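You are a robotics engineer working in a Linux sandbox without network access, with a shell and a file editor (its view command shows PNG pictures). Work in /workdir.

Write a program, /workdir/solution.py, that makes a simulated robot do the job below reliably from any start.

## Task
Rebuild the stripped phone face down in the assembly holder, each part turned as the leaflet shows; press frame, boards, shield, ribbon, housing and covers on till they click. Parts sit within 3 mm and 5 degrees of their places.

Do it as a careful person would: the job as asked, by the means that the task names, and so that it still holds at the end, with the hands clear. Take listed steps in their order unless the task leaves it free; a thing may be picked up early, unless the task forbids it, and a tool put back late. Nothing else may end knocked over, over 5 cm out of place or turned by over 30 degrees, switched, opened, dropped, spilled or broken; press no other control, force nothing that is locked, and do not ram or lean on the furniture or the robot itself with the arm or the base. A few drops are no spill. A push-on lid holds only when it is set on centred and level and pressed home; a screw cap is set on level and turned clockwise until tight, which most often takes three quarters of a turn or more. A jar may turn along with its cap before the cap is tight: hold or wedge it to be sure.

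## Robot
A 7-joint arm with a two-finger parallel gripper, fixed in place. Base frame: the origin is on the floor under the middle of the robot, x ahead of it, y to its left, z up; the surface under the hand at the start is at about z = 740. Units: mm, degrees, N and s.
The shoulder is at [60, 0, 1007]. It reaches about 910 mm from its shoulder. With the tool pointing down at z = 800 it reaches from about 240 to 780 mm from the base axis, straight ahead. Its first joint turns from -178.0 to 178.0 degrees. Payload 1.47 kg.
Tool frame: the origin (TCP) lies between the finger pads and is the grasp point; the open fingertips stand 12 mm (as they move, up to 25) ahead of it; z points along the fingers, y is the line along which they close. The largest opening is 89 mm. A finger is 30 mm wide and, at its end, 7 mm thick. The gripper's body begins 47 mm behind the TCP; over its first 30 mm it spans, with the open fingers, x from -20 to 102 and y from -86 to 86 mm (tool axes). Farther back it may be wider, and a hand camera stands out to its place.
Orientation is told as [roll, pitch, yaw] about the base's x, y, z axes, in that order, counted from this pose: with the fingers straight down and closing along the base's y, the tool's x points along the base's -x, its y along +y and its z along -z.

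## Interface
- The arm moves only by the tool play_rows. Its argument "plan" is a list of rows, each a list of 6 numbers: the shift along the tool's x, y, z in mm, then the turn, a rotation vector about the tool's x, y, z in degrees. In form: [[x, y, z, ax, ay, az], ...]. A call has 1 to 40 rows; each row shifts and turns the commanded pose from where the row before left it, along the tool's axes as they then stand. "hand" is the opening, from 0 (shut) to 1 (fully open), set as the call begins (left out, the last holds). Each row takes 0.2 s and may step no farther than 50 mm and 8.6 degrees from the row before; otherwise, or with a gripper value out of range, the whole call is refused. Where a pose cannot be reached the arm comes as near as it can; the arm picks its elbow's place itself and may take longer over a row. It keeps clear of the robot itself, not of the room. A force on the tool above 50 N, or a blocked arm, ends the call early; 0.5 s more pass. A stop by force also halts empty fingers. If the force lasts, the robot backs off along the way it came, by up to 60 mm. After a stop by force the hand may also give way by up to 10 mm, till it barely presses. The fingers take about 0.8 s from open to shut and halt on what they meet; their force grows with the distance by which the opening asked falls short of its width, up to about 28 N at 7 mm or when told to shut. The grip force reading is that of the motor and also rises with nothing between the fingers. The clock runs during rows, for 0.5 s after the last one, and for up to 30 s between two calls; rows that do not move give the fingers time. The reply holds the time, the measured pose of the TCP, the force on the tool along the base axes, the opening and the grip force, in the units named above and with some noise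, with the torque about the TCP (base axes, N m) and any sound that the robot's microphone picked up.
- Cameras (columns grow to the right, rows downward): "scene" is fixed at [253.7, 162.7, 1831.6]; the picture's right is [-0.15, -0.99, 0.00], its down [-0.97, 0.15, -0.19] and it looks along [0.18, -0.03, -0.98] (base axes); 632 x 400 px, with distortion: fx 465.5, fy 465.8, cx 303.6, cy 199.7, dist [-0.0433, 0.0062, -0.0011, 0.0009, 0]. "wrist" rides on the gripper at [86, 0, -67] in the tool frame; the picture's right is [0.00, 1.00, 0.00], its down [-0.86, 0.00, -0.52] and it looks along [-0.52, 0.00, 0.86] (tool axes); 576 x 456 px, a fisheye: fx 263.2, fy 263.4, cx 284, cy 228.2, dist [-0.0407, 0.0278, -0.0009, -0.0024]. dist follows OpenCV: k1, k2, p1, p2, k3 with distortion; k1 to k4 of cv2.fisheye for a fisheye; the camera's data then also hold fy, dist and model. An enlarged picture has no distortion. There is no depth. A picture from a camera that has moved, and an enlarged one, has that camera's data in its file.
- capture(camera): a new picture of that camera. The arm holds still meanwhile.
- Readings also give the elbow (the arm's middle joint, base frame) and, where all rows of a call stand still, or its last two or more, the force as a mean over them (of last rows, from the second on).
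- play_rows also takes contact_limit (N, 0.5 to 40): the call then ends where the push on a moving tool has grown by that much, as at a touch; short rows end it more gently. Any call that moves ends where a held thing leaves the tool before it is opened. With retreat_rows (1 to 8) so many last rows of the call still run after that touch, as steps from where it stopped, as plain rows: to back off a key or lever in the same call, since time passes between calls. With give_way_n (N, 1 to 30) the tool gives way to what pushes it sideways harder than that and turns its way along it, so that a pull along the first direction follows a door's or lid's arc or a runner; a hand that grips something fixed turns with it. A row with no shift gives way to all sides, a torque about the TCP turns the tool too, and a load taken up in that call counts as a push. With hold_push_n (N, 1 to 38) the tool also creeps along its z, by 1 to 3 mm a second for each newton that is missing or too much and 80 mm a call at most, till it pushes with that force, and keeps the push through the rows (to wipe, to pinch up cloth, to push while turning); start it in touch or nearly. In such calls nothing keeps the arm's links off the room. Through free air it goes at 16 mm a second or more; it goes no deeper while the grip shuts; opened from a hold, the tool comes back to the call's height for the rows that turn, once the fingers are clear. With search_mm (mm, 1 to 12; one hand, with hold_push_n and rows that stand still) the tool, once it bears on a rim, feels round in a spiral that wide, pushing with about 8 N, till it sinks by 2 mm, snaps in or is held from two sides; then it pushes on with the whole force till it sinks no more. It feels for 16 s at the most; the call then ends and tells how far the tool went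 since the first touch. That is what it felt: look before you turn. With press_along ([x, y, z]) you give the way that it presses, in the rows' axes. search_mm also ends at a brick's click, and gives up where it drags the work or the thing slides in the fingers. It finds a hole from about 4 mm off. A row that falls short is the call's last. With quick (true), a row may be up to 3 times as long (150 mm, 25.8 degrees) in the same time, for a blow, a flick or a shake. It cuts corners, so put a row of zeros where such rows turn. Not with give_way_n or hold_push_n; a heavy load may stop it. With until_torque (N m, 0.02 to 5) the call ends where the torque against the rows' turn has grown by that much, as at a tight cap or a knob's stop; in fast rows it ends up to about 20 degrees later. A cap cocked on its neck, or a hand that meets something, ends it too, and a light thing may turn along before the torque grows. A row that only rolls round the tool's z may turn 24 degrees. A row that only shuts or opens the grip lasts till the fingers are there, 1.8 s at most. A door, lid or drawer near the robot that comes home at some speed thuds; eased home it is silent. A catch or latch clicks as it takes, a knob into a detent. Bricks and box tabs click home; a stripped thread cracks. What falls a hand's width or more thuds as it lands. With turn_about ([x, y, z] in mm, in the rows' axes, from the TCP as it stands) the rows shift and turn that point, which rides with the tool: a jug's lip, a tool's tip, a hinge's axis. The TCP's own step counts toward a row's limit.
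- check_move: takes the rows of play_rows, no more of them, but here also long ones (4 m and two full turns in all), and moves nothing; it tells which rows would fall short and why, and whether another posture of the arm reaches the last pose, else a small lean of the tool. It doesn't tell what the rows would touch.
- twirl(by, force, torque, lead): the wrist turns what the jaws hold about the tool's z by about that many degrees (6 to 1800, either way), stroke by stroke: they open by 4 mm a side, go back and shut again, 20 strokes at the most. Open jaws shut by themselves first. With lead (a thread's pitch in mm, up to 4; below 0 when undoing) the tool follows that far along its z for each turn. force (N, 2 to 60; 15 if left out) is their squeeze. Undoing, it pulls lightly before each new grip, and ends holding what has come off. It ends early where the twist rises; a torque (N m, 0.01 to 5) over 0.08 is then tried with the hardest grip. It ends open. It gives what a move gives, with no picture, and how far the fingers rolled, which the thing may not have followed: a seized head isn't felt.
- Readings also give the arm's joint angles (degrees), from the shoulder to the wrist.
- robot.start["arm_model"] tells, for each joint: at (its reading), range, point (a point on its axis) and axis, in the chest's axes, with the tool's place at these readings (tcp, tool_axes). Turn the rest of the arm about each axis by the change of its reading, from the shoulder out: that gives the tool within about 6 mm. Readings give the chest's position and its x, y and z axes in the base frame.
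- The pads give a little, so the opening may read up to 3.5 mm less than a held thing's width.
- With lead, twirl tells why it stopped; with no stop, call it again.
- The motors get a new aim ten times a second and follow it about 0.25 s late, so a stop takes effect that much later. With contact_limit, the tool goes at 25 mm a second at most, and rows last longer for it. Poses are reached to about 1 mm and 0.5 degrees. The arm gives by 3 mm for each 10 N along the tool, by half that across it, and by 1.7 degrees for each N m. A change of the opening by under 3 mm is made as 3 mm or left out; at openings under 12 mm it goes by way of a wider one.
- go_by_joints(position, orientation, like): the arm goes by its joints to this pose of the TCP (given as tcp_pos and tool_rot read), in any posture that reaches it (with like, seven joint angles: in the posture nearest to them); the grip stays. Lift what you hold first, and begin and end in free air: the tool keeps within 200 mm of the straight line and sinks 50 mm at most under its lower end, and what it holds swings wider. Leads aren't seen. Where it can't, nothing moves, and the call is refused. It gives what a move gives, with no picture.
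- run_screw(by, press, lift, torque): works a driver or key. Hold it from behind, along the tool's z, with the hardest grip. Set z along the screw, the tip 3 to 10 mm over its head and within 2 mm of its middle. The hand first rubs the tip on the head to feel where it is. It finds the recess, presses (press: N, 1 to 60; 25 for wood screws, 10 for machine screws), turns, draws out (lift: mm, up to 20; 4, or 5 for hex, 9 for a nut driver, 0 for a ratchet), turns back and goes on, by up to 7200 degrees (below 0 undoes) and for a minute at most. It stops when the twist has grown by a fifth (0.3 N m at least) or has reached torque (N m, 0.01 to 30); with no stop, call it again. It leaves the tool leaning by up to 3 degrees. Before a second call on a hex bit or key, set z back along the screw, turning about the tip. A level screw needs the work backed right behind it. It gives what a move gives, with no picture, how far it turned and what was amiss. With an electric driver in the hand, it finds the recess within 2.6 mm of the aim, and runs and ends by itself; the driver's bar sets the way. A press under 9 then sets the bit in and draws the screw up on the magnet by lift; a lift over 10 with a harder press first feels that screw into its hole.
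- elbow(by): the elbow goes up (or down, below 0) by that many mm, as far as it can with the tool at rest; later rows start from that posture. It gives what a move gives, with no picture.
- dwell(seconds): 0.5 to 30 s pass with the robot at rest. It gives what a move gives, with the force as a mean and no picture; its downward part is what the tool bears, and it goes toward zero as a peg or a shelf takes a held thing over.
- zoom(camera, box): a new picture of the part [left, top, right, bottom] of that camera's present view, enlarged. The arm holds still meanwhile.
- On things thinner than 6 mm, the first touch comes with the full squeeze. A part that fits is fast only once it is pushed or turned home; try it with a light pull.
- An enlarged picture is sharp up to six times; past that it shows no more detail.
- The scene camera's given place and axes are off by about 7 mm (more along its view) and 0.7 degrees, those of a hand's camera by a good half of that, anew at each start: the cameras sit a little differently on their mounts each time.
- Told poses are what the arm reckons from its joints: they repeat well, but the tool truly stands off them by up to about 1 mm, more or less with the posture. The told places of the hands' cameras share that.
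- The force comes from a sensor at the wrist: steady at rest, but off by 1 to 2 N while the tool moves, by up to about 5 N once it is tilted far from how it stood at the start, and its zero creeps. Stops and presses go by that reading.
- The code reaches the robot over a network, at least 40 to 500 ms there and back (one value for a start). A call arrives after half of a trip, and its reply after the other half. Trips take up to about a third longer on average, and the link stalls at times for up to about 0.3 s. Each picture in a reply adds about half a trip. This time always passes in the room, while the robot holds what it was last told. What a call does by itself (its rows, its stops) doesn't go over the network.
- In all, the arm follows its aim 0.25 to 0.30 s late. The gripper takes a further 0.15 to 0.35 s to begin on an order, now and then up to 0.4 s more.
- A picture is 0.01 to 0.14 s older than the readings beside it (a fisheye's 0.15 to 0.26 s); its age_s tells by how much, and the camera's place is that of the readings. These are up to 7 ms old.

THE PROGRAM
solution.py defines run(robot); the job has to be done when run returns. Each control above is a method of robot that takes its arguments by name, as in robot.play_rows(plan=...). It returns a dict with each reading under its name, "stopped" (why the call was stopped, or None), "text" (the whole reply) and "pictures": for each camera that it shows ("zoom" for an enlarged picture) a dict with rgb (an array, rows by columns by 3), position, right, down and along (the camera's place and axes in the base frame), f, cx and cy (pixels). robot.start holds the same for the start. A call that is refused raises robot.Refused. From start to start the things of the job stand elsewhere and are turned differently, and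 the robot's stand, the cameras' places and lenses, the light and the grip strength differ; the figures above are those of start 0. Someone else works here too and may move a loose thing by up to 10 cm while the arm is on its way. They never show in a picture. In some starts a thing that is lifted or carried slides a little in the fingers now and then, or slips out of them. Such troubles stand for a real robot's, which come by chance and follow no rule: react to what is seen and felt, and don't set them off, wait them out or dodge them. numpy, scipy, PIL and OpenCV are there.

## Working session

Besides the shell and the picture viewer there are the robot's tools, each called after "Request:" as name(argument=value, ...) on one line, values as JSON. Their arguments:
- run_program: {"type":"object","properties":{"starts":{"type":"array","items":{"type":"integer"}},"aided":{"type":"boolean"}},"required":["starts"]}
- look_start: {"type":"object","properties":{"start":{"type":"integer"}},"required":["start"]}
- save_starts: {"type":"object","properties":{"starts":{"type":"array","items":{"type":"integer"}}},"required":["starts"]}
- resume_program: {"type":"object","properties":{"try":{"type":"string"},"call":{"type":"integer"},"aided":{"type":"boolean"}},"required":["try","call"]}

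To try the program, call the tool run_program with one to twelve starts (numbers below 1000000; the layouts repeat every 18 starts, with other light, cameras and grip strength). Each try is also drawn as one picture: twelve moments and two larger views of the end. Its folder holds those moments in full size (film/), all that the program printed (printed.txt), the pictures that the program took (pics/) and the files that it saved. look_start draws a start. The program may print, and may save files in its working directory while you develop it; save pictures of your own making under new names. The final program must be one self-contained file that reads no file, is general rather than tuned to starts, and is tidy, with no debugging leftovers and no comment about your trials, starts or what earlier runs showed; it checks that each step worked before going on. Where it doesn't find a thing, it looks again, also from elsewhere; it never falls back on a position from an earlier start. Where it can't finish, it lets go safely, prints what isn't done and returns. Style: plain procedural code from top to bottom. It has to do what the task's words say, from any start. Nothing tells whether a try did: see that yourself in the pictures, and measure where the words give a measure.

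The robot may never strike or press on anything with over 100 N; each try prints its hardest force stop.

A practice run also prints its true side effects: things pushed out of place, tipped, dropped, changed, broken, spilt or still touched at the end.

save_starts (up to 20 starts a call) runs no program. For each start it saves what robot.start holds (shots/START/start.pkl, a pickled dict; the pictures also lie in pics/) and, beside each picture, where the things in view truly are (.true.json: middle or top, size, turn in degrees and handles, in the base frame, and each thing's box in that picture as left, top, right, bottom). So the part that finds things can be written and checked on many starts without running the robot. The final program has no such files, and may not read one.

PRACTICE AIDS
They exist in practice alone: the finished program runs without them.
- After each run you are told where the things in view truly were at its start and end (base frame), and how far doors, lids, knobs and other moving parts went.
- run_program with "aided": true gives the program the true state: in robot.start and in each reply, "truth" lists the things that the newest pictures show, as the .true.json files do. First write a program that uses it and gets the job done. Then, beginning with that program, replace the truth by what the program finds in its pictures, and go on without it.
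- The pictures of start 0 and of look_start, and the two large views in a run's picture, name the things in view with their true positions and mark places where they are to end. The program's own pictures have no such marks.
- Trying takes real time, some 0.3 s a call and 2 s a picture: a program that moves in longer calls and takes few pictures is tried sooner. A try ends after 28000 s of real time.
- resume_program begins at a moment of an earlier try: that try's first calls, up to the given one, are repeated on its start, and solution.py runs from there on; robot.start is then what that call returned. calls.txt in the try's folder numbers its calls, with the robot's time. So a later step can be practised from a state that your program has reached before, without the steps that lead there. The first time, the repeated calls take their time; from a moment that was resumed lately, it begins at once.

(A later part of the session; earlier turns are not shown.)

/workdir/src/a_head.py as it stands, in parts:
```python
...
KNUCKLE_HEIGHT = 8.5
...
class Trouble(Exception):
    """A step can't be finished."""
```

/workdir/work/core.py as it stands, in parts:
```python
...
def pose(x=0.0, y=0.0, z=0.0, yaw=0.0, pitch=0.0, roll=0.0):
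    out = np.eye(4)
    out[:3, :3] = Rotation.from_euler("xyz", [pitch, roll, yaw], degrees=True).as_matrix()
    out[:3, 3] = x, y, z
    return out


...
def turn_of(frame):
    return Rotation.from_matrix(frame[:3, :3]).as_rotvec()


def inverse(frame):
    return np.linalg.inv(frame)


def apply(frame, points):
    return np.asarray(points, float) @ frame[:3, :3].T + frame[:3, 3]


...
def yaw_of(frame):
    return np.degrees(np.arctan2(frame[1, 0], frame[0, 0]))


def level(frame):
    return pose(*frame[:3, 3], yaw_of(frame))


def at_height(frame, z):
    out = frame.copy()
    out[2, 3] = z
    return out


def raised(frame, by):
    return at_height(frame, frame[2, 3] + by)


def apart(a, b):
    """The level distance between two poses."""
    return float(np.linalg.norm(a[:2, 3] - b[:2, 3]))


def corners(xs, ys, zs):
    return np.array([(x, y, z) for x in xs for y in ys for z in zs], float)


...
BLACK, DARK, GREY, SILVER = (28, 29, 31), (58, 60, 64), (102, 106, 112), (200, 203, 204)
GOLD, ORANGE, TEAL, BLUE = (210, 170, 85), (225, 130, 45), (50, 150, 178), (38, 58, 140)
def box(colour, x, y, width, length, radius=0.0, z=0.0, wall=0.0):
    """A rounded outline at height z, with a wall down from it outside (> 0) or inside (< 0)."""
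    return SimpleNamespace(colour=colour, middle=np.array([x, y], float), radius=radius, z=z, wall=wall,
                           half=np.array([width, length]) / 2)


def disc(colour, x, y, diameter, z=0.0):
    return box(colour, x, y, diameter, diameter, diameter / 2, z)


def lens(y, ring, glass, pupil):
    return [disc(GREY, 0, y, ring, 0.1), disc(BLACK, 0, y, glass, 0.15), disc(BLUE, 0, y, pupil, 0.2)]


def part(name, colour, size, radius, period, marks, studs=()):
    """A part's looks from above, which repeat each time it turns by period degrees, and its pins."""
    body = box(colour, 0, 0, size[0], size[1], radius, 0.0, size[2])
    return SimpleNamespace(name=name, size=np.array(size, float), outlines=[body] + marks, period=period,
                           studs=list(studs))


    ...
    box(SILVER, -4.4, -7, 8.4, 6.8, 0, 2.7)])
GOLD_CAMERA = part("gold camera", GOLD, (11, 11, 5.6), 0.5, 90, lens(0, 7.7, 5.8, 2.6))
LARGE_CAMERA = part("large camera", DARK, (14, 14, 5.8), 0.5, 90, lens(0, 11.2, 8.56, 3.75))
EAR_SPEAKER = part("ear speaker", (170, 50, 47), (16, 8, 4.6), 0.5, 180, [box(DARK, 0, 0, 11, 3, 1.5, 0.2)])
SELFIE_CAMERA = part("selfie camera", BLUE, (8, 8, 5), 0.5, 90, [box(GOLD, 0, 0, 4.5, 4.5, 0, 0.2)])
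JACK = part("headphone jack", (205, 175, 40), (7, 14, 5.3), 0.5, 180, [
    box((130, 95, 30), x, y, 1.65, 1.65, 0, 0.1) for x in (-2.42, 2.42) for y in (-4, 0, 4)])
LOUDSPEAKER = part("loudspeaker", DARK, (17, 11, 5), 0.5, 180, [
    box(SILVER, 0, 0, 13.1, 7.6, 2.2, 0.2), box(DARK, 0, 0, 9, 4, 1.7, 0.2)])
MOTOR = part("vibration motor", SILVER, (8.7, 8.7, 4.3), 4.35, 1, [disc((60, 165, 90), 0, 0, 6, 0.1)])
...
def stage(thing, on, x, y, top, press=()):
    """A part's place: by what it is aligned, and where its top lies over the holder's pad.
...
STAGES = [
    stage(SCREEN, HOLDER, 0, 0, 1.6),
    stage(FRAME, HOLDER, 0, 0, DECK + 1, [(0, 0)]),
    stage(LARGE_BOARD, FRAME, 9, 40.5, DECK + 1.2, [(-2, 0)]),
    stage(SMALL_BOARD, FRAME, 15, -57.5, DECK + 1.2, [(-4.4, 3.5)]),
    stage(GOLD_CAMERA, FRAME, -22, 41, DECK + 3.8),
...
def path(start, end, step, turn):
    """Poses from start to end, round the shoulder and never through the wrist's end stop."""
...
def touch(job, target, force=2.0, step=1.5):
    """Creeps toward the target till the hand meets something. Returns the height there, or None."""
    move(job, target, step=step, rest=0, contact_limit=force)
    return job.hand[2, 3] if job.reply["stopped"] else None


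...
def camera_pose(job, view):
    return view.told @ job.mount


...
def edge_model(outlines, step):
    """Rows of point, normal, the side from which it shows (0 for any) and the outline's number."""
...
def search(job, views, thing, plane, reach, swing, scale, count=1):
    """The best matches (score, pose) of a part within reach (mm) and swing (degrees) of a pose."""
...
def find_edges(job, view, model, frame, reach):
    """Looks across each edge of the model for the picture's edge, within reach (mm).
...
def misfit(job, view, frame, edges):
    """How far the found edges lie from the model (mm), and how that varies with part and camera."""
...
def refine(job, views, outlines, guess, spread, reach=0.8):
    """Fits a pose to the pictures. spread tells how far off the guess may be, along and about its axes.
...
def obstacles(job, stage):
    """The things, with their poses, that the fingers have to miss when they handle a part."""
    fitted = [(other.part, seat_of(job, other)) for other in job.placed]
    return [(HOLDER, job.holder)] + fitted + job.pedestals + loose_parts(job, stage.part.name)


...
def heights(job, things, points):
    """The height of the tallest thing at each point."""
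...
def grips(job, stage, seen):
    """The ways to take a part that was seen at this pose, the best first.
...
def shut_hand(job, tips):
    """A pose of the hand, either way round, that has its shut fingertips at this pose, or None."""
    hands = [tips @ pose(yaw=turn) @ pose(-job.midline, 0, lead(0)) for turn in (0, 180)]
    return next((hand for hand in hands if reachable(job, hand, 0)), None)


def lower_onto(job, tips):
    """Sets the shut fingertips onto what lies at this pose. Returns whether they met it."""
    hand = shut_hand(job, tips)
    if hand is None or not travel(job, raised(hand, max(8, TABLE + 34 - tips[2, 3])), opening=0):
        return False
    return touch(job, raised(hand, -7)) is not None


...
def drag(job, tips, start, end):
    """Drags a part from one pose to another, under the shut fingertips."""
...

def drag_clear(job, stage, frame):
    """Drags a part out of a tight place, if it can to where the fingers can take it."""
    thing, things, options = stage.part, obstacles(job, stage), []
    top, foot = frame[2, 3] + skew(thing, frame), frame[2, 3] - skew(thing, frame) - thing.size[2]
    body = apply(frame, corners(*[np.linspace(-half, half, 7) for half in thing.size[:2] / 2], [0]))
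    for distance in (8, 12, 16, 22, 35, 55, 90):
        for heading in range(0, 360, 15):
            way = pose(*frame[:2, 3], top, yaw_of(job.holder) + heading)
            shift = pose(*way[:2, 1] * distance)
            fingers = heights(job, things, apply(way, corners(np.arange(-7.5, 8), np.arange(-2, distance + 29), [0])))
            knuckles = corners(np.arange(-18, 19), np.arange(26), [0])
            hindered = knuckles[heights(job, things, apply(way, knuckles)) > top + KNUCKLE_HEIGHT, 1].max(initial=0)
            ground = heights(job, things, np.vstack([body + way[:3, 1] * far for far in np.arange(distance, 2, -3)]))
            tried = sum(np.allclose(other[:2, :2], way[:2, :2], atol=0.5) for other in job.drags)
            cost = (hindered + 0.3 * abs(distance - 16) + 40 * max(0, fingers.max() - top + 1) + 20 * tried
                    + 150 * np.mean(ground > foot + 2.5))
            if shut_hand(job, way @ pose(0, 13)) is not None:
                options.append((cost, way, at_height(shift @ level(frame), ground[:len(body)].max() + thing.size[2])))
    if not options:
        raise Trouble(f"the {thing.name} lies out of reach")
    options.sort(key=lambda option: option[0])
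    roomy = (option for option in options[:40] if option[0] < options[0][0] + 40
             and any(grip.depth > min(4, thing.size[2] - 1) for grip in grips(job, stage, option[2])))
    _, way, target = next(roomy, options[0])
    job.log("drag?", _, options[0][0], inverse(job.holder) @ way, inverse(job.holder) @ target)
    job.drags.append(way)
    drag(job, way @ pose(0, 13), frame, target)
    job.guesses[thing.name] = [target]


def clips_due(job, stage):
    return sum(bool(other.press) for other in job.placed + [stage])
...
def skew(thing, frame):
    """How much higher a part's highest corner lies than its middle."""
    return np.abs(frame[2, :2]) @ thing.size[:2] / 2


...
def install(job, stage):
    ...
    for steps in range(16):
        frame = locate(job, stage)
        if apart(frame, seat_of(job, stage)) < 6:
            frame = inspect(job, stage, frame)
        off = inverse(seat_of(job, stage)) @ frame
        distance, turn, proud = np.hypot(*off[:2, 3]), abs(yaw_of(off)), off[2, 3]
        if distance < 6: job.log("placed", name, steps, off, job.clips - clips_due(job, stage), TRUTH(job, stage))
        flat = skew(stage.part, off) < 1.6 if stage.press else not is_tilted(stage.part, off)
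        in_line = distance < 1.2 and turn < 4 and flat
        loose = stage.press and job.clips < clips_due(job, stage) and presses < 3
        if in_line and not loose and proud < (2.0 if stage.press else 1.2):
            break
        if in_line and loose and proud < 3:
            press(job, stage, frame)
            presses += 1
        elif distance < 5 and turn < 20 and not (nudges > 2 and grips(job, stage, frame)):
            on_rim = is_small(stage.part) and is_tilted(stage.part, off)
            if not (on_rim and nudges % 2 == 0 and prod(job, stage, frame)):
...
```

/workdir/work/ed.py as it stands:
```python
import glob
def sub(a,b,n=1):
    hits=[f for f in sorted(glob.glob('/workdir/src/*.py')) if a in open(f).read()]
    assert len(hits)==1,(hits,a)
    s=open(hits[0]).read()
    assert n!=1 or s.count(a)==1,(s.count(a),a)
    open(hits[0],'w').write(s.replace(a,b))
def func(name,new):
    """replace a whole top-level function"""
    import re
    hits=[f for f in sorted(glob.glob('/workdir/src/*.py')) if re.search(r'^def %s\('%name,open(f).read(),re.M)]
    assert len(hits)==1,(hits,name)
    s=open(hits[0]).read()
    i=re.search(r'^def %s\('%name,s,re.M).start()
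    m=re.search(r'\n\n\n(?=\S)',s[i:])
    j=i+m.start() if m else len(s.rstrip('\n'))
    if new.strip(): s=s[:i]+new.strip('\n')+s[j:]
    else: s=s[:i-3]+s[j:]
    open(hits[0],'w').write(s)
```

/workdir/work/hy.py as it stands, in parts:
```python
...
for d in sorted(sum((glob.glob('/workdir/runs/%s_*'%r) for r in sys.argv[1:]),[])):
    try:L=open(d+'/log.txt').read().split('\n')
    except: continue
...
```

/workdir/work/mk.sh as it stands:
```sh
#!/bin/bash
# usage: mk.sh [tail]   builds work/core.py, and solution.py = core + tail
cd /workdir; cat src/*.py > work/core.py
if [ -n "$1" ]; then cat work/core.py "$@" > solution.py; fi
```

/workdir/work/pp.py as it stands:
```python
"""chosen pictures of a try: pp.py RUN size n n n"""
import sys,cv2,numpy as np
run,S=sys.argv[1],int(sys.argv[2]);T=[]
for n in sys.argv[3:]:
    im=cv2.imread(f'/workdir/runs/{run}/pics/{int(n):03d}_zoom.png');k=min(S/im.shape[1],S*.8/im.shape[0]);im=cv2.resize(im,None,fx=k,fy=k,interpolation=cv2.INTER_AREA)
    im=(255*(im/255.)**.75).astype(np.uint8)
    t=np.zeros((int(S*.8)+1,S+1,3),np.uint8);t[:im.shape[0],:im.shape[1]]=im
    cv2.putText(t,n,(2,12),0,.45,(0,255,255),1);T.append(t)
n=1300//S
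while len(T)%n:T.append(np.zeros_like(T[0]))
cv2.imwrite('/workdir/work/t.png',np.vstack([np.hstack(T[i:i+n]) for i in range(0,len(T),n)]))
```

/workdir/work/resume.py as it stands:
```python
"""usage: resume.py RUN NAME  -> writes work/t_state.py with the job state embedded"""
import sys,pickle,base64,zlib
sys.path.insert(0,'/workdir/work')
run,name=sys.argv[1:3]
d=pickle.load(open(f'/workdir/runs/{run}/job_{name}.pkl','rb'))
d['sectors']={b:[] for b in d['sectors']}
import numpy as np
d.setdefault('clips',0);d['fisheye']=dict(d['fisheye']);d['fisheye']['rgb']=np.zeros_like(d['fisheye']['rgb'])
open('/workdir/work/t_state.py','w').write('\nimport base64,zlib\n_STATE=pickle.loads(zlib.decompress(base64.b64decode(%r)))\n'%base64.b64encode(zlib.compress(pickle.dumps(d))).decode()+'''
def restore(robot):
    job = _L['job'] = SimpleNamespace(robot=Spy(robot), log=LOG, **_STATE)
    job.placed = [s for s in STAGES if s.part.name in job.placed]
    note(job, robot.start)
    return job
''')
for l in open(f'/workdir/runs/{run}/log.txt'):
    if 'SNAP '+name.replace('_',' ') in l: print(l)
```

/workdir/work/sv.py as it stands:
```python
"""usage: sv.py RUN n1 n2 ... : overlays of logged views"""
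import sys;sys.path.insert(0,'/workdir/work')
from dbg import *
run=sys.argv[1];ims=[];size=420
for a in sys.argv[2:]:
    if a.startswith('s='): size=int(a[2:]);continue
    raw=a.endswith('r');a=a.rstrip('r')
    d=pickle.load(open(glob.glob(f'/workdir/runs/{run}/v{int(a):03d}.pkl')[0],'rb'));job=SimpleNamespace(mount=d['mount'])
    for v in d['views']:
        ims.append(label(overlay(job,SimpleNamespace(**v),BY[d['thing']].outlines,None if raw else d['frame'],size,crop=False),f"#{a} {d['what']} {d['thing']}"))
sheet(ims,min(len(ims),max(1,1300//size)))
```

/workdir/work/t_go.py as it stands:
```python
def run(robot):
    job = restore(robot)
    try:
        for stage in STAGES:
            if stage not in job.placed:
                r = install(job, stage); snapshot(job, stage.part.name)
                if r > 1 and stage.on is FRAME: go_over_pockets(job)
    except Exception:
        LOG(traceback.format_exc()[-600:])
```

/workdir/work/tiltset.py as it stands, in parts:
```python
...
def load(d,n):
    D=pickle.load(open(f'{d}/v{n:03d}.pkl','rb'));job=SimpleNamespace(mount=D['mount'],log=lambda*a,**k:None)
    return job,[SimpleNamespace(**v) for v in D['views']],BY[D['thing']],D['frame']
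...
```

```bash
cd /workdir/work; cat > mf.py <<'EOF'
"""fit of a small part's model on logged pictures"""
import sys,pickle,glob,re;sys.path.insert(0,'/workdir/work')
from core import *
from scipy.optimize import minimize
S=[]
for d in sorted(glob.glob('/workdir/runs/045_*')):
    for l in open(d+'/log.txt'):
        m=re.search(r' (held|sight) selfie camera (\S+) (\S+).*#(\d+)',l)
        if m and float(m.group(3))>0.93:
            v=pickle.load(open('%s/v%03d.pkl'%(d,int(m.group(4))),'rb'));S.append((SimpleNamespace(mount=v['mount']),[SimpleNamespace(**x) for x in v['views']],v['frame'],m.group(1)))
print(len(S))
def stats(thing,what):
    res={};P=[]
    for job,views,fr,w in S:
        if w!=what: continue
        f,sh=refine(job,views,thing.outlines,fr,(1,1,1,1.5,1.5,1),0.5)
        P.append(np.r_[(inverse(fr)@f)[:3,3],np.degrees(turn_of(inverse(level(f))@f))[:2],sh])
        model=edge_model(thing.outlines,0.25)
        for v in views:
            e=find_edges(job,v,model,f,0.35);err,sl,_=misfit(job,v,f,e);mm=e[0][e[1]]
            sg=np.sign((sl[:,:3]*mm[:,3:6]).sum(1))
            eye=apply(inverse(f),camera_pose(job,v)[:3,3]);eye=eye[:2]/np.linalg.norm(eye[:2])
            for row,x,s in zip(mm,err,sg):
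                c=row[3:5]@eye
                res.setdefault((int(row[7]),int(row[6]),'near' if c>.7 else 'far' if c<-.7 else 'side'),[]).append(x*s)
    print(what,np.mean(P,0).round(2),{k:round(float(np.median(v)),2) for k,v in sorted(res.items()) if len(v)>100})
for size,h,g,z in eval(sys.argv[1]):
    t=part('s',BLUE,(size,size,h),0.5,90,[box(GOLD,0,0,g,g,0,z)]);print(size,h,g,z)
    stats(t,'held');stats(t,'sight')
EOF
python3 mf.py "[(8,5,4.5,0.2)]"; grep -n "selfie" ../runs/045_start90/log.txt | grep "#" | cut -c1-120 | head -4; python3 sv.py 045_start90 s=400 33r 34r 35 2>&1 | tail -1
```

```text
51
8 5 4.5 0.2
held [ 0.01  0.77  0.9   0.72 -0.31  1.  ] {(0, 0, 'far'): 0.06, (0, 0, 'near'): -0.06, (0, 1, 'near'): 0.02, (1, 0, 'far'): -0.13, (1, 0, 'near'): 0.07, (1, 0, 'side'): -0.06}
sight [-0.    0.    0.   -1.54 -0.21  0.98] {(0, 0, 'far'): 0.09, (0, 0, 'near'): -0.02, (0, 0, 'side'): 0.03, (0, 1, 'near'): 0.06, (1, 0, 'far'): -0.06, (1, 0, 'near'): 0.03, (1, 0, 'side'): -0.02}
196: 265   734 sight selfie camera 0.75 0.97 (379.75 91.64 746.11 | -88.03 | 0.1 -0.0) #33
200: 270   747 held selfie camera 1.00 1.00 (0.14 7.91 -20.54 | 0.11 | 0.7 0.7) #34
201: 273   753 held selfie camera 1.00 1.00 (0.12 7.96 -20.47 | 0.14 | 0.9 0.2) #35
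208: 286   780 sight selfie camera 0.77 0.87 (558.84 76.49 767.97 | -90.47 | -24.9 -0.2) #36
```

View /workdir/work/t.png

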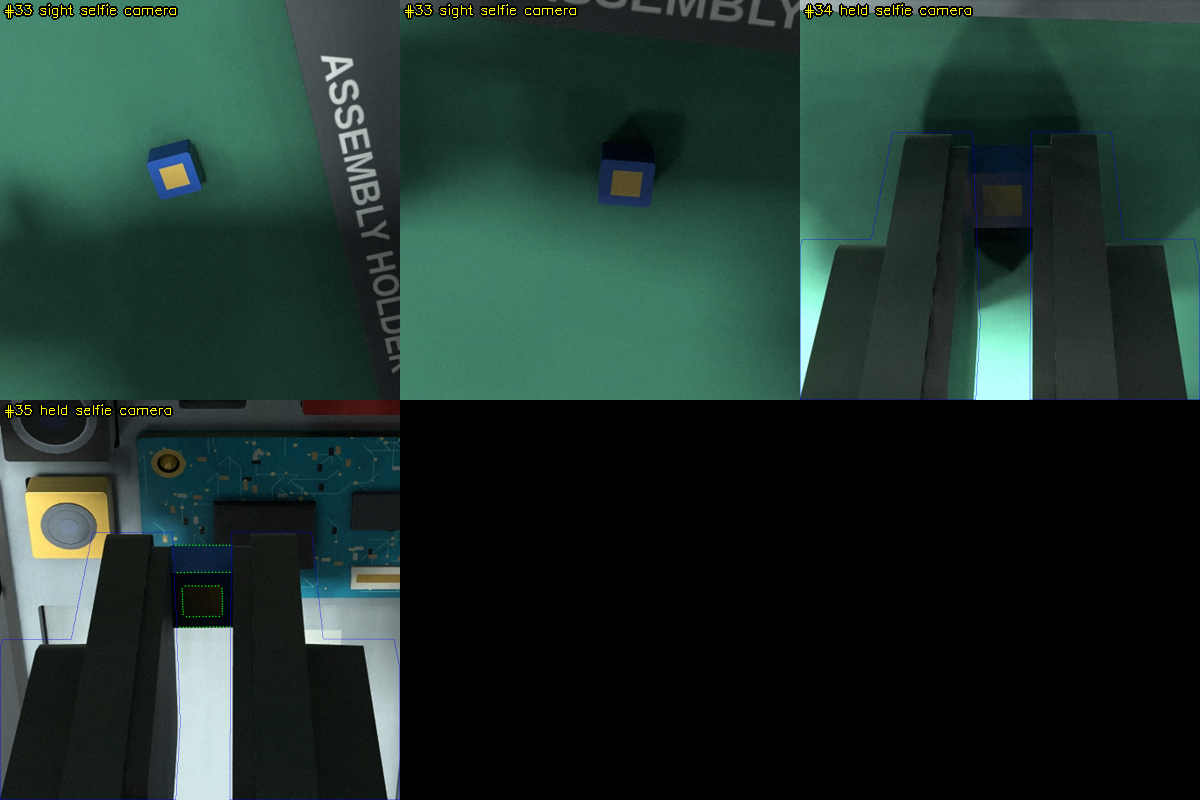

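```bash
cd /workdir/work; python3 mf.py "[(8,5,4.4,0.05),(8,5,4.4,0.0),(8,5.1,4.4,0.05),(8,5.2,4.4,0.05),(8.1,5,4.4,0.05)]" | cut -c1-220
```

```text
51
8 5 4.4 0.05
held [ 0.01  1.22  1.47  1.   -0.36  1.  ] {(0, 0, 'far'): 0.01, (0, 0, 'near'): -0.02, (0, 1, 'near'): 0.01, (1, 0, 'far'): -0.0, (1, 0, 'near'): 0.03, (1, 0, 'side'): -0.02}
sight [-0.    0.    0.06 -1.71 -0.22  0.98] {(0, 0, 'far'): 0.04, (0, 0, 'near'): 0.0, (0, 0, 'side'): 0.02, (0, 1, 'near'): 0.1, (1, 0, 'far'): 0.03, (1, 0, 'near'): 0.02, (1, 0, 'side'): 0.04}
8 5 4.4 0.0
held [ 0.02  1.32  1.6   1.12 -0.37  1.  ] {(0, 0, 'far'): -0.0, (0, 0, 'near'): -0.01, (0, 1, 'near'): 0.01, (1, 0, 'far'): 0.03, (1, 0, 'near'): 0.01, (1, 0, 'side'): -0.02}
sight [-0.    0.    0.08 -1.7  -0.21  0.98] {(0, 0, 'far'): 0.03, (0, 0, 'near'): 0.01, (0, 0, 'side'): 0.02, (0, 1, 'near'): 0.11, (1, 0, 'far'): 0.05, (1, 0, 'near'): 0.0, (1, 0, 'side'): 0.04}
8 5.1 4.4 0.05
held [ 0.01  0.69  0.87  0.55 -0.34  1.  ] {(0, 0, 'far'): 0.01, (0, 0, 'near'): -0.02, (0, 1, 'near'): 0.01, (1, 0, 'far'): -0.0, (1, 0, 'near'): 0.04, (1, 0, 'side'): -0.0}
sight [-0.    0.    0.07 -1.75 -0.23  0.98] {(0, 0, 'far'): 0.03, (0, 0, 'near'): 0.0, (0, 0, 'side'): 0.02, (0, 1, 'near'): 0.06, (1, 0, 'far'): 0.03, (1, 0, 'near'): 0.02, (1, 0, 'side'): 0.04}
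8 5.2 4.4 0.05
held [ 0.    0.18  0.3   0.1  -0.34  1.  ] {(0, 0, 'far'): 0.0, (0, 0, 'near'): -0.02, (0, 1, 'near'): -0.0, (1, 0, 'far'): -0.0, (1, 0, 'near'): 0.04, (1, 0, 'side'): 0.01}
sight [ 0.   -0.    0.08 -1.87 -0.28  0.98] {(0, 0, 'far'): 0.02, (0, 0, 'near'): 0.0, (0, 0, 'side'): 0.02, (0, 1, 'near'): 0.03, (1, 0, 'far'): 0.03, (1, 0, 'near'): 0.03, (1, 0, 'side'): 0.04}
8.1 5 4.4 0.05
held [ 0.01  0.74  0.93  1.28 -0.33  1.  ] {(0, 0, 'far'): 0.0, (0, 0, 'near'): -0.03, (0, 1, 'near'): 0.01, (1, 0, 'far'): 0.02, (1, 0, 'near'): 0.06, (1, 0, 'side'): -0.0}
sight [-0.    0.    0.07 -1.13 -0.19  0.98] {(0, 0, 'far'): 0.01, (0, 0, 'near'): -0.02, (0, 0, 'side'): -0.02, (0, 1, 'near'): 0.04, (1, 0, 'far'): 0.04, (1, 0, 'near'): 0.05, (1, 0, 'side'): 0.04}
```

```bash
cd /workdir/work; python3 - <<'EOF'
from ed import *
sub('''(8, 8, 5), 0.5, 90, [box(GOLD, 0, 0, 4.5, 4.5, 0, 0.2)])''','''(8, 8, 5.25), 0.5, 90, [box(GOLD, 0, 0, 4.4, 4.4, 0, 0.05)])''')
EOF
./mk.sh; sed -e 's/selfie camera (/([a-z ]+) (/; s/float(m.group(3))>0.93/m.group(2)==NAME and float(m.group(4))>0.9/; s/int(m.group(4))/int(m.group(5))/' mf.py | sed -e '/^for size/,$d' -e 's/^S=\[\]/S=[];NAME=sys.argv[1]/' > mf2.py; cat >> mf2.py <<'EOF'
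t=[s.part for s in STAGES if s.part.name==NAME][0]
stats(t,'held')
EOF
for n in "selfie camera" "gold camera" "large camera" "ear speaker" "loudspeaker" "headphone jack" "vibration motor"; do echo $n; python3 mf2.py "$n" | tail -1 | sed "s/[()']//g" | cut -c1-330; done; cd ..; for d in runs/045_*; do awk '/SNAP housing/{f=1} /SNAP back/{f=0} f' $d/log.txt | grep -E " grip |down|placed|coax" | cut -c12-75 | tr '\n' ' ' | sed 's/placed back plate//g; s/| [-0-9. ]*)//g'; echo; done
```

```text
selfie camera
held [-0.   -0.04  0.05 -0.13 -0.27  1.  ] {0, 0, far: 0.0, 0, 0, near: -0.02, 0, 1, near: -0.0, 1, 0, far: -0.01, 1, 0, near: 0.04, 1, 0, side: 0.02}
gold camera
held [0.   1.5  1.5  0.64 0.13 0.99] {0, 0, far: -0.05, 0, 0, near: 0.03, 0, 1, near: 0.03, 1, 0, far: 0.08, 1, 0, near: 0.04, 1, 0, side: -0.04, 2, 0, far: 0.08, 2, 0, near: -0.13, 2, 0, side: -0.07, 3, 0, far: -0.0, 3, 0, near: -0.11, 3, 0, side: -0.04}
large camera
held [ 0.    0.71  0.81  0.62 -0.08  0.96] {0, 0, far: -0.09, 0, 0, near: 0.05, 0, 1, near: 0.01, 1, 0, far: 0.09, 1, 0, near: -0.04, 1, 0, side: -0.03, 2, 0, far: 0.06, 2, 0, near: -0.01, 2, 0, side: -0.01, 3, 0, far: -0.04, 3, 0, near: -0.03, 3, 0, side: -0.03}
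ear speaker
held [-0.02  1.81  2.    1.49  0.08  0.99] {0, 0, far: 0.06, 0, 0, near: -0.08, 0, 1, near: 0.03, 1, 0, far: -0.06, 1, 0, near: 0.09}
loudspeaker
held [ 0.    0.54  0.53  0.09 -0.16  0.99] {0, 0, far: 0.11, 0, 0, near: -0.1, 0, 1, near: 0.03, 1, 0, far: -0.07, 1, 0, near: -0.0, 1, 0, side: -0.06, 2, 0, far: -0.02, 2, 0, near: 0.05, 2, 0, side: 0.01}
headphone jack
held [0.   0.92 0.91 0.44 0.12 0.99] {0, 0, far: 0.03, 0, 0, near: -0.03, 0, 1, near: 0.01, 1, 0, side: 0.03, 2, 0, side: 0.04, 3, 0, side: 0.03, 4, 0, side: 0.03, 5, 0, side: 0.04, 6, 0, side: 0.03}
vibration motor
held [-0.    0.08  0.09  0.09 -0.03  0.99] {0, 0, far: -0.02, 0, 0, near: -0.03, 0, 0, side: -0.02, 0, 1, near: -0.0, 0, 1, side: 0.02, 1, 0, far: 0.03, 1, 0, near: 0.03, 1, 0, side: 0.01}
grip (0.00 0.00 -8.00 | 0.00  True 7.37 down False (0.18 0.51 7.84 | -0.04  [-1.2, 1.1, -0.9  1 (0.03 -0.63 1.63 | 0.48  -1   2 (0.32 -0.33 0.26 | 0.46  0  
grip (0.00 0.00 -8.00 | 0.00  True 7.27 down False (0.64 -0.05 7.28 | 0.03  [-0.2, -0.6, -0.5  1 (-0.12 -0.36 1.69 | 0.32  -1   2 (-0.09 -0.38 0.55 | 0.30  0  
grip (0.00 0.00 -8.00 | 0.00  True 7.28 down False (-0.07 -0.53 7.11 | 0.11  [-0.1, -0.6, 0.0]  1 (-0.71 -0.41 1.63 | 0.11  -1   2 (-0.44 -0.45 0.45 | 0.26  0  
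grip (0.00 0.00 -8.00 | 0.00  True 7.24 
grip (0.00 0.00 -7.98 | 0.00  True 7.25 down False (0.03 -0.16 7.87 | 0.02  [0.9, -0.2, 0.8]  1 (-0.00 -0.23 1.78 | 0.21  -1   2 (0.17 -0.34 0.57 | 0.20  0  
grip (0.00 0.00 -7.93 | 0.00  True 7.33 down False (0.17 0.32 7.28 | -0.08  [-0.2, -0.1, 0.3]  1 (-0.46 -0.52 1.68 | 0.06  -1   2 (-0.28 -0.33 0.70 | 0.03  0  
grip (0.00 0.00 -7.92 | 0.00  True 7.36 down False (0.35 0.29 6.66 | -0.02  [0.2, -0.1, -0.2]  1 (-0.47 -0.41 1.50 | 0.09  -1   2 (-0.21 -0.37 0.25 | 0.05  0  
grip (0.00 -51.00 -7.97 | 0.00  True 12.69 down False (0.02 -0.22 6.46 | -0.09  [-0.3, 1.2, 0.6]  1 (-0.06 -0.43 1.61 | -0.09  -1   2 (-0.21 -0.37 0.41 | -0.05  0  
grip (0.00 0.00 -8.00 | 0.00  True 7.30 down False (-0.24 0.32 7.09 | -0.06  [-0.8, 0.5, 0.5]  1 (-0.10 -0.76 1.72 | 0.21  -1   2 (0.13 -0.40 0.57 | 0.25  0  
grip (0.00 0.00 -7.63 | 0.00  True 7.68 down False (-0.18 0.62 6.82 | 0.00  [0.8, -0.4, 0.0]  1 (-0.02 -0.72 1.83 | 0.43  -1   2 (0.20 -0.42 0.60 | 0.45  0  
grip (0.00 0.00 -8.00 | 0.00  True 7.28 down False (-0.09 0.50 8.06 | -0.02  [-0.5, -0.2, 0.  1 (0.35 -0.69 1.54 | 0.11  -1   2 (0.38 -0.39 0.52 | 0.12  0  
grip (0.00 0.00 -8.00 | 0.00  True 7.26 down False (0.13 0.26 6.78 | -0.11  [-0.5, 0.7, -0.3]  1 (0.06 -0.37 1.59 | -0.00  -1   2 (-0.06 -0.45 0.35 | -0.03  0  
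```

```bash
cd /workdir/work; sed -e '/^t=\[s.part/,$d' mf2.py > mf3.py; cat >> mf3.py <<'EOF'
for e in sys.argv[2:]:
    print(e);stats(eval(e),'held')
EOF
f(){ python3 mf3.py "$@" | tail -n +2 | sed "/^held/s/[()',]//g" | cut -c1-260; }
f "gold camera" "part('g',GOLD,(11,11,5.8),0.5,90,[disc(GREY,0,0,7.7,0.2),disc(BLACK,0,0,5.7,0.3),disc(BLUE,0,0,2.5,0.3)])" "part('g',GOLD,(11,11,5.8),0.5,90,lens(0,7.7,5.8,2.6))" &
f "ear speaker" "part('g',GOLD,(16,8,4.8),0.5,180,[box(DARK,0,0,11,3,1.5,0.05)])" "part('g',GOLD,(16,8,4.9),0.5,180,[box(DARK,0,0,11,3,1.5,0.05)])" > /tmp/e.txt; wait; cat /tmp/e.txt
f "headphone jack" "part('g',GOLD,(7,14,5.45),0.5,180,JACK.outlines[1:])" &
f "loudspeaker" "part('g',GOLD,(17,11,5.2),0.5,180,[box(SILVER,0,0,13.0,7.6,2.2,0.1),box(DARK,0,0,9,4,1.7,0.1)])" > /tmp/e.txt; wait; cat /tmp/e.txt
```

```text
part('g',GOLD,(11,11,5.8),0.5,90,[disc(GREY,0,0,7.7,0.2),disc(BLACK,0,0,5.7,0.3),disc(BLUE,0,0,2.5,0.3)])
held [ 0.    0.03 -0.01 -0.57  0.14  0.99] {0 0 far: -0.02 0 0 near: -0.02 0 1 near: -0.01 1 0 far: 0.02 1 0 near: 0.07 1 0 side: -0.0 2 0 far: 0.04 2 0 near: -0.0 2 0 side: 0.03 3 0 far: 0.01 3 0 near: -0.04 3 0 side: 0.01}
part('g',GOLD,(11,11,5.8),0.5,90,lens(0,7.7,5.8,2.6))
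held [-0.    0.37  0.39 -0.11  0.14  0.99] {0 0 far: -0.07 0 0 near: 0.04 0 1 near: 0.0 1 0 far: 0.07 1 0 near: 0.05 1 0 side: 0.0 2 0 far: 0.07 2 0 near: -0.12 2 0 side: -0.03 3 0 far: -0.01 3 0 near: -0.11 3 0 side: -0.03}
part('g',GOLD,(16,8,4.8),0.5,180,[box(DARK,0,0,11,3,1.5,0.05)])
held [-0.01  0.93  1.1   1.06 -0.01  0.99] {0 0 far: 0.0 0 0 near: -0.01 0 1 near: 0.01 1 0 far: 0.03 1 0 near: 0.02}
part('g',GOLD,(16,8,4.9),0.5,180,[box(DARK,0,0,11,3,1.5,0.05)])
held [-0.    0.31  0.44  0.59 -0.02  0.99] {0 0 far: -0.0 0 0 near: -0.01 0 1 near: 0.0 1 0 far: 0.02 1 0 near: 0.02}
part('g',GOLD,(7,14,5.45),0.5,180,JACK.outlines[1:])
held [-0.   -0.14 -0.11 -0.18  0.16  0.98] {0 0 far: 0.02 0 0 near: -0.02 0 1 near: 0.0 1 0 side: 0.01 2 0 side: 0.02 3 0 side: 0.01 4 0 side: 0.02 5 0 side: 0.02 6 0 side: 0.01}
part('g',GOLD,(17,11,5.2),0.5,180,[box(SILVER,0,0,13.0,7.6,2.2,0.1),box(DARK,0,0,9,4,1.7,0.1)])
held [ 0.    0.08  0.17 -0.12 -0.12  0.99] {0 0 far: 0.02 0 0 near: -0.02 0 1 near: -0.02 1 0 far: -0.05 1 0 near: -0.01 1 0 side: 0.02 2 0 far: -0.01 2 0 near: 0.04 2 0 side: 0.03}
```

```bash
cd /workdir/work; cat > e5.py <<'EOF'
from ed import *
sub('''def lens(y, ring, glass, pupil):
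    return [disc(GREY, 0, y, ring, 0.1), disc(BLACK, 0, y, glass, 0.15), disc(BLUE, 0, y, pupil, 0.2)]
''','''def lens(y, ring, glass, pupil, z=0.15):
    return [disc(GREY, 0, y, ring, z - 0.05), disc(BLACK, 0, y, glass, z), disc(BLUE, 0, y, pupil, z + 0.05)]
''')
sub('(11, 11, 5.6), 0.5, 90, lens(0, 7.7, 5.8, 2.6))','(11, 11, 5.75), 0.5, 90, lens(0, 7.7, 5.7, 2.5, 0.27))')
sub('(16, 8, 4.6), 0.5, 180, [box(DARK, 0, 0, 11, 3, 1.5, 0.2)])','(16, 8, 4.9), 0.5, 180, [box(DARK, 0, 0, 11, 3, 1.5, 0.05)])')
sub('(7, 14, 5.3)','(7, 14, 5.4)')
sub('''(17, 11, 5), 0.5, 180, [
    box(SILVER, 0, 0, 13.1, 7.6, 2.2, 0.2), box(DARK, 0, 0, 9, 4, 1.7, 0.2)])''','''(17, 11, 5.2), 0.5, 180, [
    box(SILVER, 0, 0, 13, 7.6, 2.2, 0.1), box(DARK, 0, 0, 9, 4, 1.7, 0.1)])''')
func('drag_clear','''
def drag_clear(job, stage, frame):
    """Drags a part out of a tight place or down from what it leans on, if it can to where the fingers can take it."""
    thing, things, options = stage.part, obstacles(job, stage), []
    foot = frame[2, 3] - skew(thing, frame) - thing.size[2]
    body = apply(frame, corners(*[np.linspace(-half, half, 7) for half in thing.size[:2] / 2], [0]))
    for distance, heading in product((8, 12, 16, 22, 35, 55, 90), range(0, 360, 15)):
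        way = pose(*frame[:3, 3], yaw_of(job.holder) + heading)
        fall = frame[:3, 2] @ way[:3, :3] / frame[2, 2]
        way = raised(way, min(skew(thing, frame), -(corners((-7, 7), (-2, 28), [0]) @ fall).min()))
        top, shift = way[2, 3], pose(*way[:2, 1] * distance)
        fingers = heights(job, things, apply(way, corners(np.arange(-7.5, 8), np.arange(-2, distance + 29), [0])))
        knuckles = corners(np.arange(-18, 19), np.arange(26), [0])
        hindered = knuckles[heights(job, things, apply(way, knuckles)) > top + KNUCKLE_HEIGHT, 1].max(initial=0)
        ground = heights(job, things, np.vstack([body + way[:3, 1] * far for far in np.arange(distance, 2, -3)]))
        tried = sum(np.allclose(other[:2, :2], way[:2, :2], atol=0.5) for other in job.drags if apart(other, way) < 5)
        cost = (hindered + 0.3 * abs(distance - 16) + 40 * max(0, fingers.max() - top + 1) + 20 * tried
                + 150 * np.mean(ground > foot + 2.5) - 40 * fall[1])
        if shut_hand(job, way @ pose(0, 13)) is not None:
            options.append((cost, way, at_height(shift @ level(frame), ground[:len(body)].max() + thing.size[2])))
    if not options:
        raise Trouble(f"the {thing.name} lies out of reach")
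    options.sort(key=lambda option: option[0])
    roomy = (option for option in options[:40] if option[0] < options[0][0] + 40
             and any(grip.depth > min(4, thing.size[2] - 1) for grip in grips(job, stage, option[2])))
    _, way, target = next(roomy, options[0])
    job.log("drag?", _, options[0][0], inverse(job.holder) @ way, inverse(job.holder) @ target)
    job.drags.append(way)
    drag(job, way @ pose(0, 13), frame, target)
    job.guesses[thing.name] = [target]
''')
sub('''        in_line = distance < 1.2 and turn < 4 and flat
''','''        in_line = distance < (2.2 if stage.pocketed and proud < 0.7 else 1.2) and turn < 4 and flat
''')
sub('''    return touch(job, raised(hand, -7)) is not None''','''    return touch(job, raised(hand, -10)) is not None''')
EOF
python3 e5.py; ./mk.sh; python3 resume.py 045_start91 housing; cat > t_patch.py <<'EOF'
_restore = restore
def restore(robot):
    job = _restore(robot); job.aim = job.hand.copy()
    job.guesses['back plate'] = [pose(482.18, -126.82, 752, -92)]
    return job
EOF
cd ..; work/mk.sh work/t_log.py work/t_state.py work/t_patch.py work/t_go.py; python3 -c "import solution"; sed -n 553,557p runs/045_start91/calls.txt | cut -c1-120
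```

```text
 544  1253 SNAP housing

553 1311.8 s play_rows
554 1314.8 s play_rows
555 1316.4 s play_rows
556 1320.2 s play_rows
557 1320.3 s zoom
```

Request:
resume_program(try="045_start91", call=555)

```text
start 91: the program ran to its end; ended at 1876 s after 134 calls; force stops 0; side effects: none; picture: runs/046_start91/film.png
truly, at the start (base frame, mm): copper backed screen middle [530.0, 261.0, 754.0], turned -94.0 degrees; large camera module middle [437.0, 166.0, 756.0], turned -76.0 degrees; gold camera module middle [447.0, 123.0, 756.0], turned -76.0 degrees; blue selfie camera middle [376.0, -27.0, 753.0], turned -85.0 degrees; red ear speaker middle [406.0, 114.0, 755.0], turned -76.0 degrees; round vibration motor middle [355.0, 147.0, 755.0], turned -76.0 degrees; black loudspeaker middle [314.0, 137.0, 756.0], turned -76.0 degrees; yellow headphone jack middle [366.0, 104.0, 756.0], turned -76.0 degrees; white pouch battery middle [379.0, -163.0, 755.0], turned -77.0 degrees; pocketed middle frame middle [537.0, 361.0, 756.0], turned -94.0 degrees; large teal circuit board middle [513.0, -114.0, 754.0], turned -77.0 degrees; small teal port board middle [464.0, -125.0, 755.0], turned -77.0 degrees; silver shield can middle [325.0, 94.0, 754.0], turned -76.0 degrees; orange ribbon link middle [501.0, -162.0, 753.0], turned -77.0 degrees; black inner housing middle [466.0, -274.0, 752.0], turned -96.0 degrees; steel blue back plate middle [457.0, -373.0, 754.0], turned -96.0 degrees
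truly, at the end (base frame, mm): copper backed screen middle [447.0, -25.0, 759.0], turned -90.0 degrees; large camera module middle [506.0, -3.0, 764.0], turned -90.0 degrees; gold camera module middle [487.0, -3.0, 764.0], turned -90.0 degrees; white pouch battery middle [438.0, -26.0, 764.0], turned -90.0 degrees; pocketed middle frame middle [447.0, -25.0, 763.0], turned -90.0 degrees; orange ribbon link middle [437.0, -47.0, 767.0], turned -90.0 degrees; black inner housing middle [447.0, -25.0, 767.0], turned -90.0 degrees; steel blue back plate middle [519.0, -181.0, 749.0], turned -79.0 degrees; circuit rest middle [465.0, -144.0, 746.0], turned -75.0 degrees; wide parts rest middle [462.0, -324.0, 746.0], turned -96.0 degrees; phone rebuild leaflet middle [706.0, -47.0, 873.0], turned -95.0 degrees; small parts rest middle [360.0, 125.0, 746.0], turned -76.0 degrees
```

```bash
cd /workdir; grep -v "settle\|spot" runs/046_start91/log.txt | cut -c1-150 | head -70; python3 work/pp.py 046_start91 400 1 2 9 10 20 21 2>&1 | tail -1; ls runs/046_start91/pics | wc -l
```

```text
   4  1329 sight back plate 0.17 0.20 (476.32 -117.02 743.87 | -90.09 | 0.1 0.2) #1
   6  1344 guesses back plate [(0.77, 484.0, -188.0, -88), (0.27, 401.0, -150.0, -76), (0.26, 406.0, -185.0, 87)]
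  10  1353 sight back plate 0.61 0.91 (485.54 -186.72 750.25 | -87.55 | -0.1 15.3) #2
  10  1353 drag? -10.08 -10.08 (161.23 37.65 1.59 | -75.00 | 0.1 -0.0) (176.69 41.80 -3.17 | 2.49 | 0.0 -0.1)
  12  1376 touched -0.54
  13  1381 dragged -4.84 [0.2, 0.9, 2.8]
  18  1391 sight back plate 0.61 0.93 (485.65 -186.97 750.16 | -87.47 | -0.1 15.1) #3
  18  1391 drag? -5.90 -6.34 (161.48 37.77 2.45 | -30.00 | 0.0 -0.1) (169.49 51.63 -8.58 | 2.57 | 0.0 -0.1)
  20  1406 touched -0.90
  21  1410 dragged -3.30 [0.0, 1.3, 3.0]
  26  1422 sight back plate 0.61 0.93 (486.42 -187.44 750.10 | -87.51 | -0.1 15.1) #4
  26  1422 drag? -3.73 -6.36 (161.95 38.54 1.60 | -105.00 | 0.1 0.0) (173.55 35.43 -3.18 | 2.53 | 0.0 -0.1)
  28  1439 touched -0.65
  29  1443 dragged -3.55 [1.1, 0.0, 1.9]
  34  1454 sight back plate 0.61 0.87 (486.38 -187.82 750.19 | -87.46 | -0.1 14.9) #5
  34  1454 drag? 7.42 2.21 (162.33 38.50 2.50 | -150.00 | 0.0 0.1) (170.33 24.65 -3.18 | 2.58 | 0.0 -0.1)
  36  1474 touched -1.35
  37  1479 dragged -3.35 [2.4, 0.4, 2.5]
  42  1492 sight back plate 0.58 0.88 (485.35 -188.32 749.91 | -87.23 | -0.1 15.1) #6
  42  1492 drag? 9.25 2.21 (162.83 37.47 3.72 | 15.00 | -0.0 -0.1) (157.15 58.72 -3.19 | 2.81 | 0.0 -0.1)
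  44  1507 touched -1.86
  45  1513 dragged -2.06 [-1.1, -0.5, 2.9]
  50  1525 sight back plate 0.63 0.93 (496.86 -185.64 749.97 | -84.51 | -0.0 15.0) #7
  50  1525 drag? -9.32 -9.32 (160.14 48.98 1.21 | -75.00 | 0.1 -0.0) (175.60 53.12 -3.17 | 5.53 | -0.0 -0.1)
  52  1539 touched -0.56
  53  1544 dragged -4.76 [0.1, 0.2, 2.0]
  58  1554 sight back plate 0.60 0.90 (497.13 -185.96 749.88 | -84.42 | -0.1 15.0) #8
  58  1554 drag? -6.28 -6.28 (160.47 49.25 2.13 | -30.00 | 0.0 -0.1) (168.48 63.10 -8.58 | 5.62 | -0.0 -0.1)
  60  1568 touched -1.08
  61  1572 dragged -3.28 [1.0, 0.0, 2.4]
  66  1584 sight back plate 0.62 0.89 (497.88 -186.25 750.01 | -84.43 | -0.1 14.7) #9
  66  1584 drag? -3.26 -3.26 (160.76 49.99 1.56 | -105.00 | 0.1 0.0) (172.35 46.89 -3.18 | 5.60 | -0.0 -0.1)
  68  1600 touched -0.71
  69  1604 dragged -3.91 [1.6, 0.9, 2.1]
  74  1615 sight back plate 0.63 0.79 (497.50 -186.25 749.40 | -84.37 | -0.2 14.4) #10
  74  1615 drag? 5.52 1.54 (160.75 49.62 2.66 | 15.00 | -0.0 -0.1) (155.06 70.87 -3.20 | 5.67 | -0.0 -0.1)
  76  1636 touched -0.91
  77  1642 dragged -1.51 [-0.5, -0.3, 3.0]
  82  1655 sight back plate 0.56 0.74 (509.16 -183.28 749.43 | -82.16 | -0.1 14.6) #11
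  82  1655 drag? -9.72 -9.72 (157.77 61.28 0.57 | -75.00 | 0.1 -0.0) (173.23 65.42 -3.18 | 7.87 | -0.0 -0.1)
  84  1676 touched -0.12
  85  1681 dragged -4.02 [1.1, 1.0, 2.2]
  90  1691 sight back plate 0.63 0.92 (509.33 -183.67 750.06 | -82.14 | -0.0 14.6) #12
  90  1691 drag? -3.78 -3.78 (158.17 61.45 1.66 | -105.00 | 0.1 0.0) (169.77 58.34 -3.18 | 7.90 | -0.0 -0.1)
  92  1707 touched -1.11
  93  1711 dragged -3.81 [1.8, 0.8, 2.0]
  98  1723 sight back plate 0.63 0.93 (509.25 -183.94 749.89 | -82.02 | -0.1 14.5) #13
  98  1723 drag? 1.83 1.83 (158.43 61.36 2.94 | 15.00 | -0.0 -0.1) (154.30 76.82 -3.20 | 8.01 | -0.0 -0.1)
 100  1739 touched -1.69
 101  1744 dragged -1.89 [-0.5, 0.0, 3.2]
 106  1756 sight back plate 0.65 0.93 (516.71 -181.86 749.73 | -80.33 | -0.1 14.4) #14
 106  1756 drag? -9.60 -9.60 (156.35 68.82 0.80 | -75.00 | 0.1 -0.0) (171.81 72.96 -3.18 | 9.71 | -0.0 -0.1)
 108  1771 touched -0.55
 109  1775 dragged -4.55 [0.9, 0.9, 2.1]
 114  1786 sight back plate 0.63 0.94 (516.96 -182.28 749.58 | -80.24 | -0.2 14.3) #15
 114  1786 drag? -1.09 -1.09 (156.77 69.08 1.21 | -105.00 | 0.1 0.0) (168.36 65.97 -3.18 | 9.80 | -0.0 -0.1)
 116  1802 touched -0.56
 117  1806 dragged -3.36 [0.5, 0.5, 2.2]
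 122  1817 sight back plate 0.64 0.89 (516.89 -182.47 749.35 | -80.17 | -0.1 14.2) #16
 122  1817 drag? 4.32 4.32 (156.96 69.01 2.10 | 15.00 | -0.0 -0.1) (153.86 80.60 -3.20 | 9.87 | -0.0 -0.1)
 124  1835 touched -1.05
 125  1839 dragged -1.25 [-0.3, -0.2, 3.9]
 130  1852 sight back plate 0.65 0.86 (521.09 -181.37 749.41 | -79.04 | -0.1 14.5) #17
 130  1852 drag? 6.48 6.48 (155.86 73.20 1.69 | -150.00 | 0.0 0.1) (163.87 59.35 -3.19 | 11.00 | -0.0 -0.1)
 132  1868 touched -0.95
 133  1873 dragged -2.15 [0.6, 0.9, 3.2]
 134  1876 Traceback (most recent call last):
  File "solution.py", line 1766, in run
    r = install(job, stage); snapshot(job, stage.part.name)
  File "solution.py", line 1643, in install
AttributeError: 'NoneType' object has no attribute 'shape'
70
```

View /workdir/runs/046_start91/film.png

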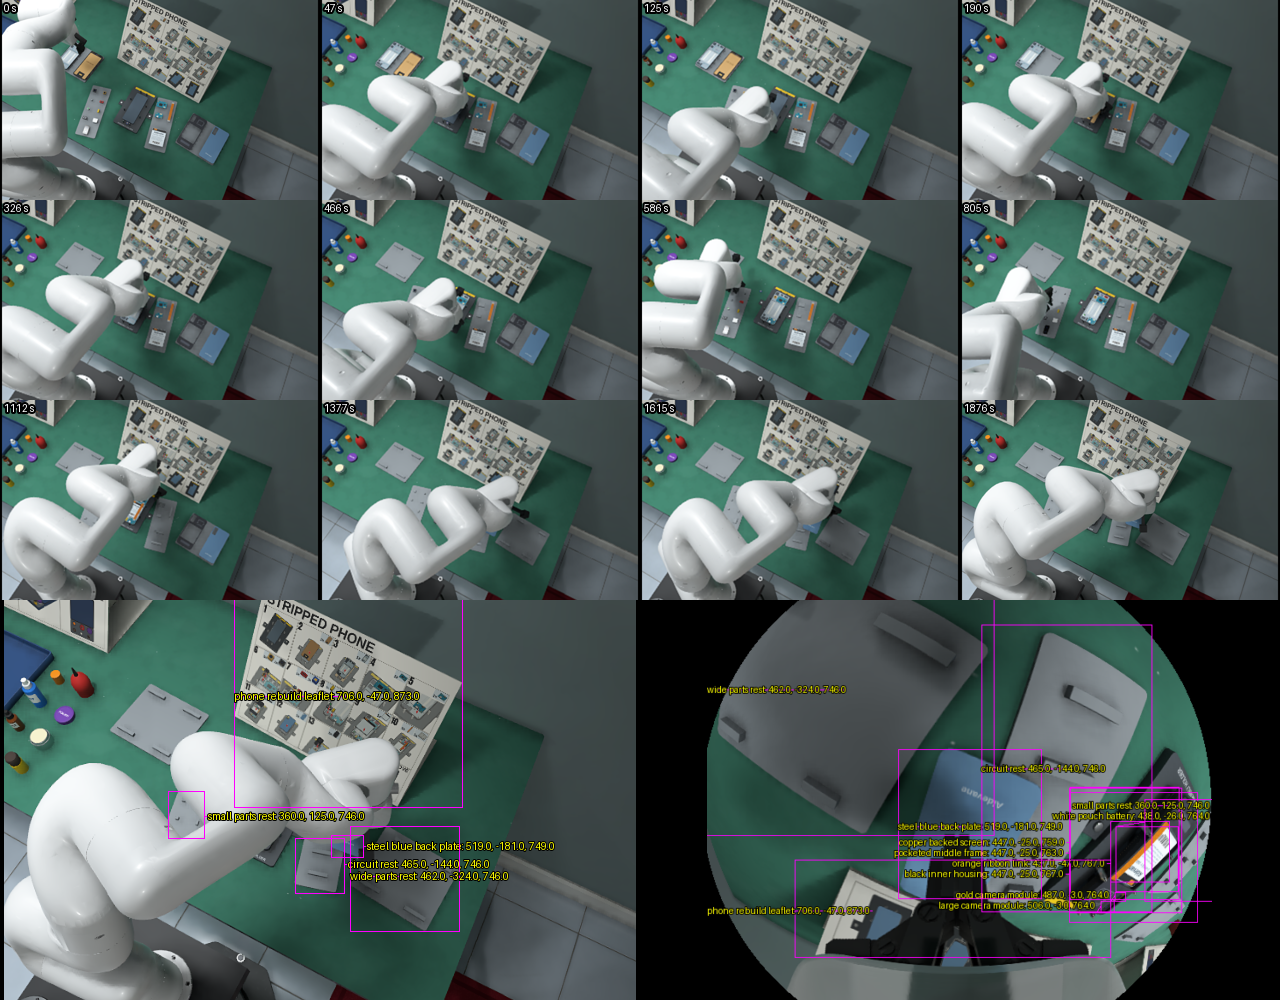

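```bash
cd /workdir; sed -n 1641,1644p runs/046_start91/solution.py | cut -c1-130; tail -8 runs/046_start91/log.txt | cut -c1-200; cat runs/046_start91/printed.txt | tail -3
```

```text
            nudges = 0
    else:
        raise Trouble(f"the {name} couldn't be seated")
    if job.clips < clips_due(job, stage):
 133  1873 dragged -2.15 [0.6, 0.9, 3.2]
 134  1876 Traceback (most recent call last):
  File "solution.py", line 1766, in run
    r = install(job, stage); snapshot(job, stage.part.name)
  File "solution.py", line 1643, in install
    raise Trouble(f"the {name} couldn't be seated")
<run_path>.Trouble: the back plate couldn't be seated
```

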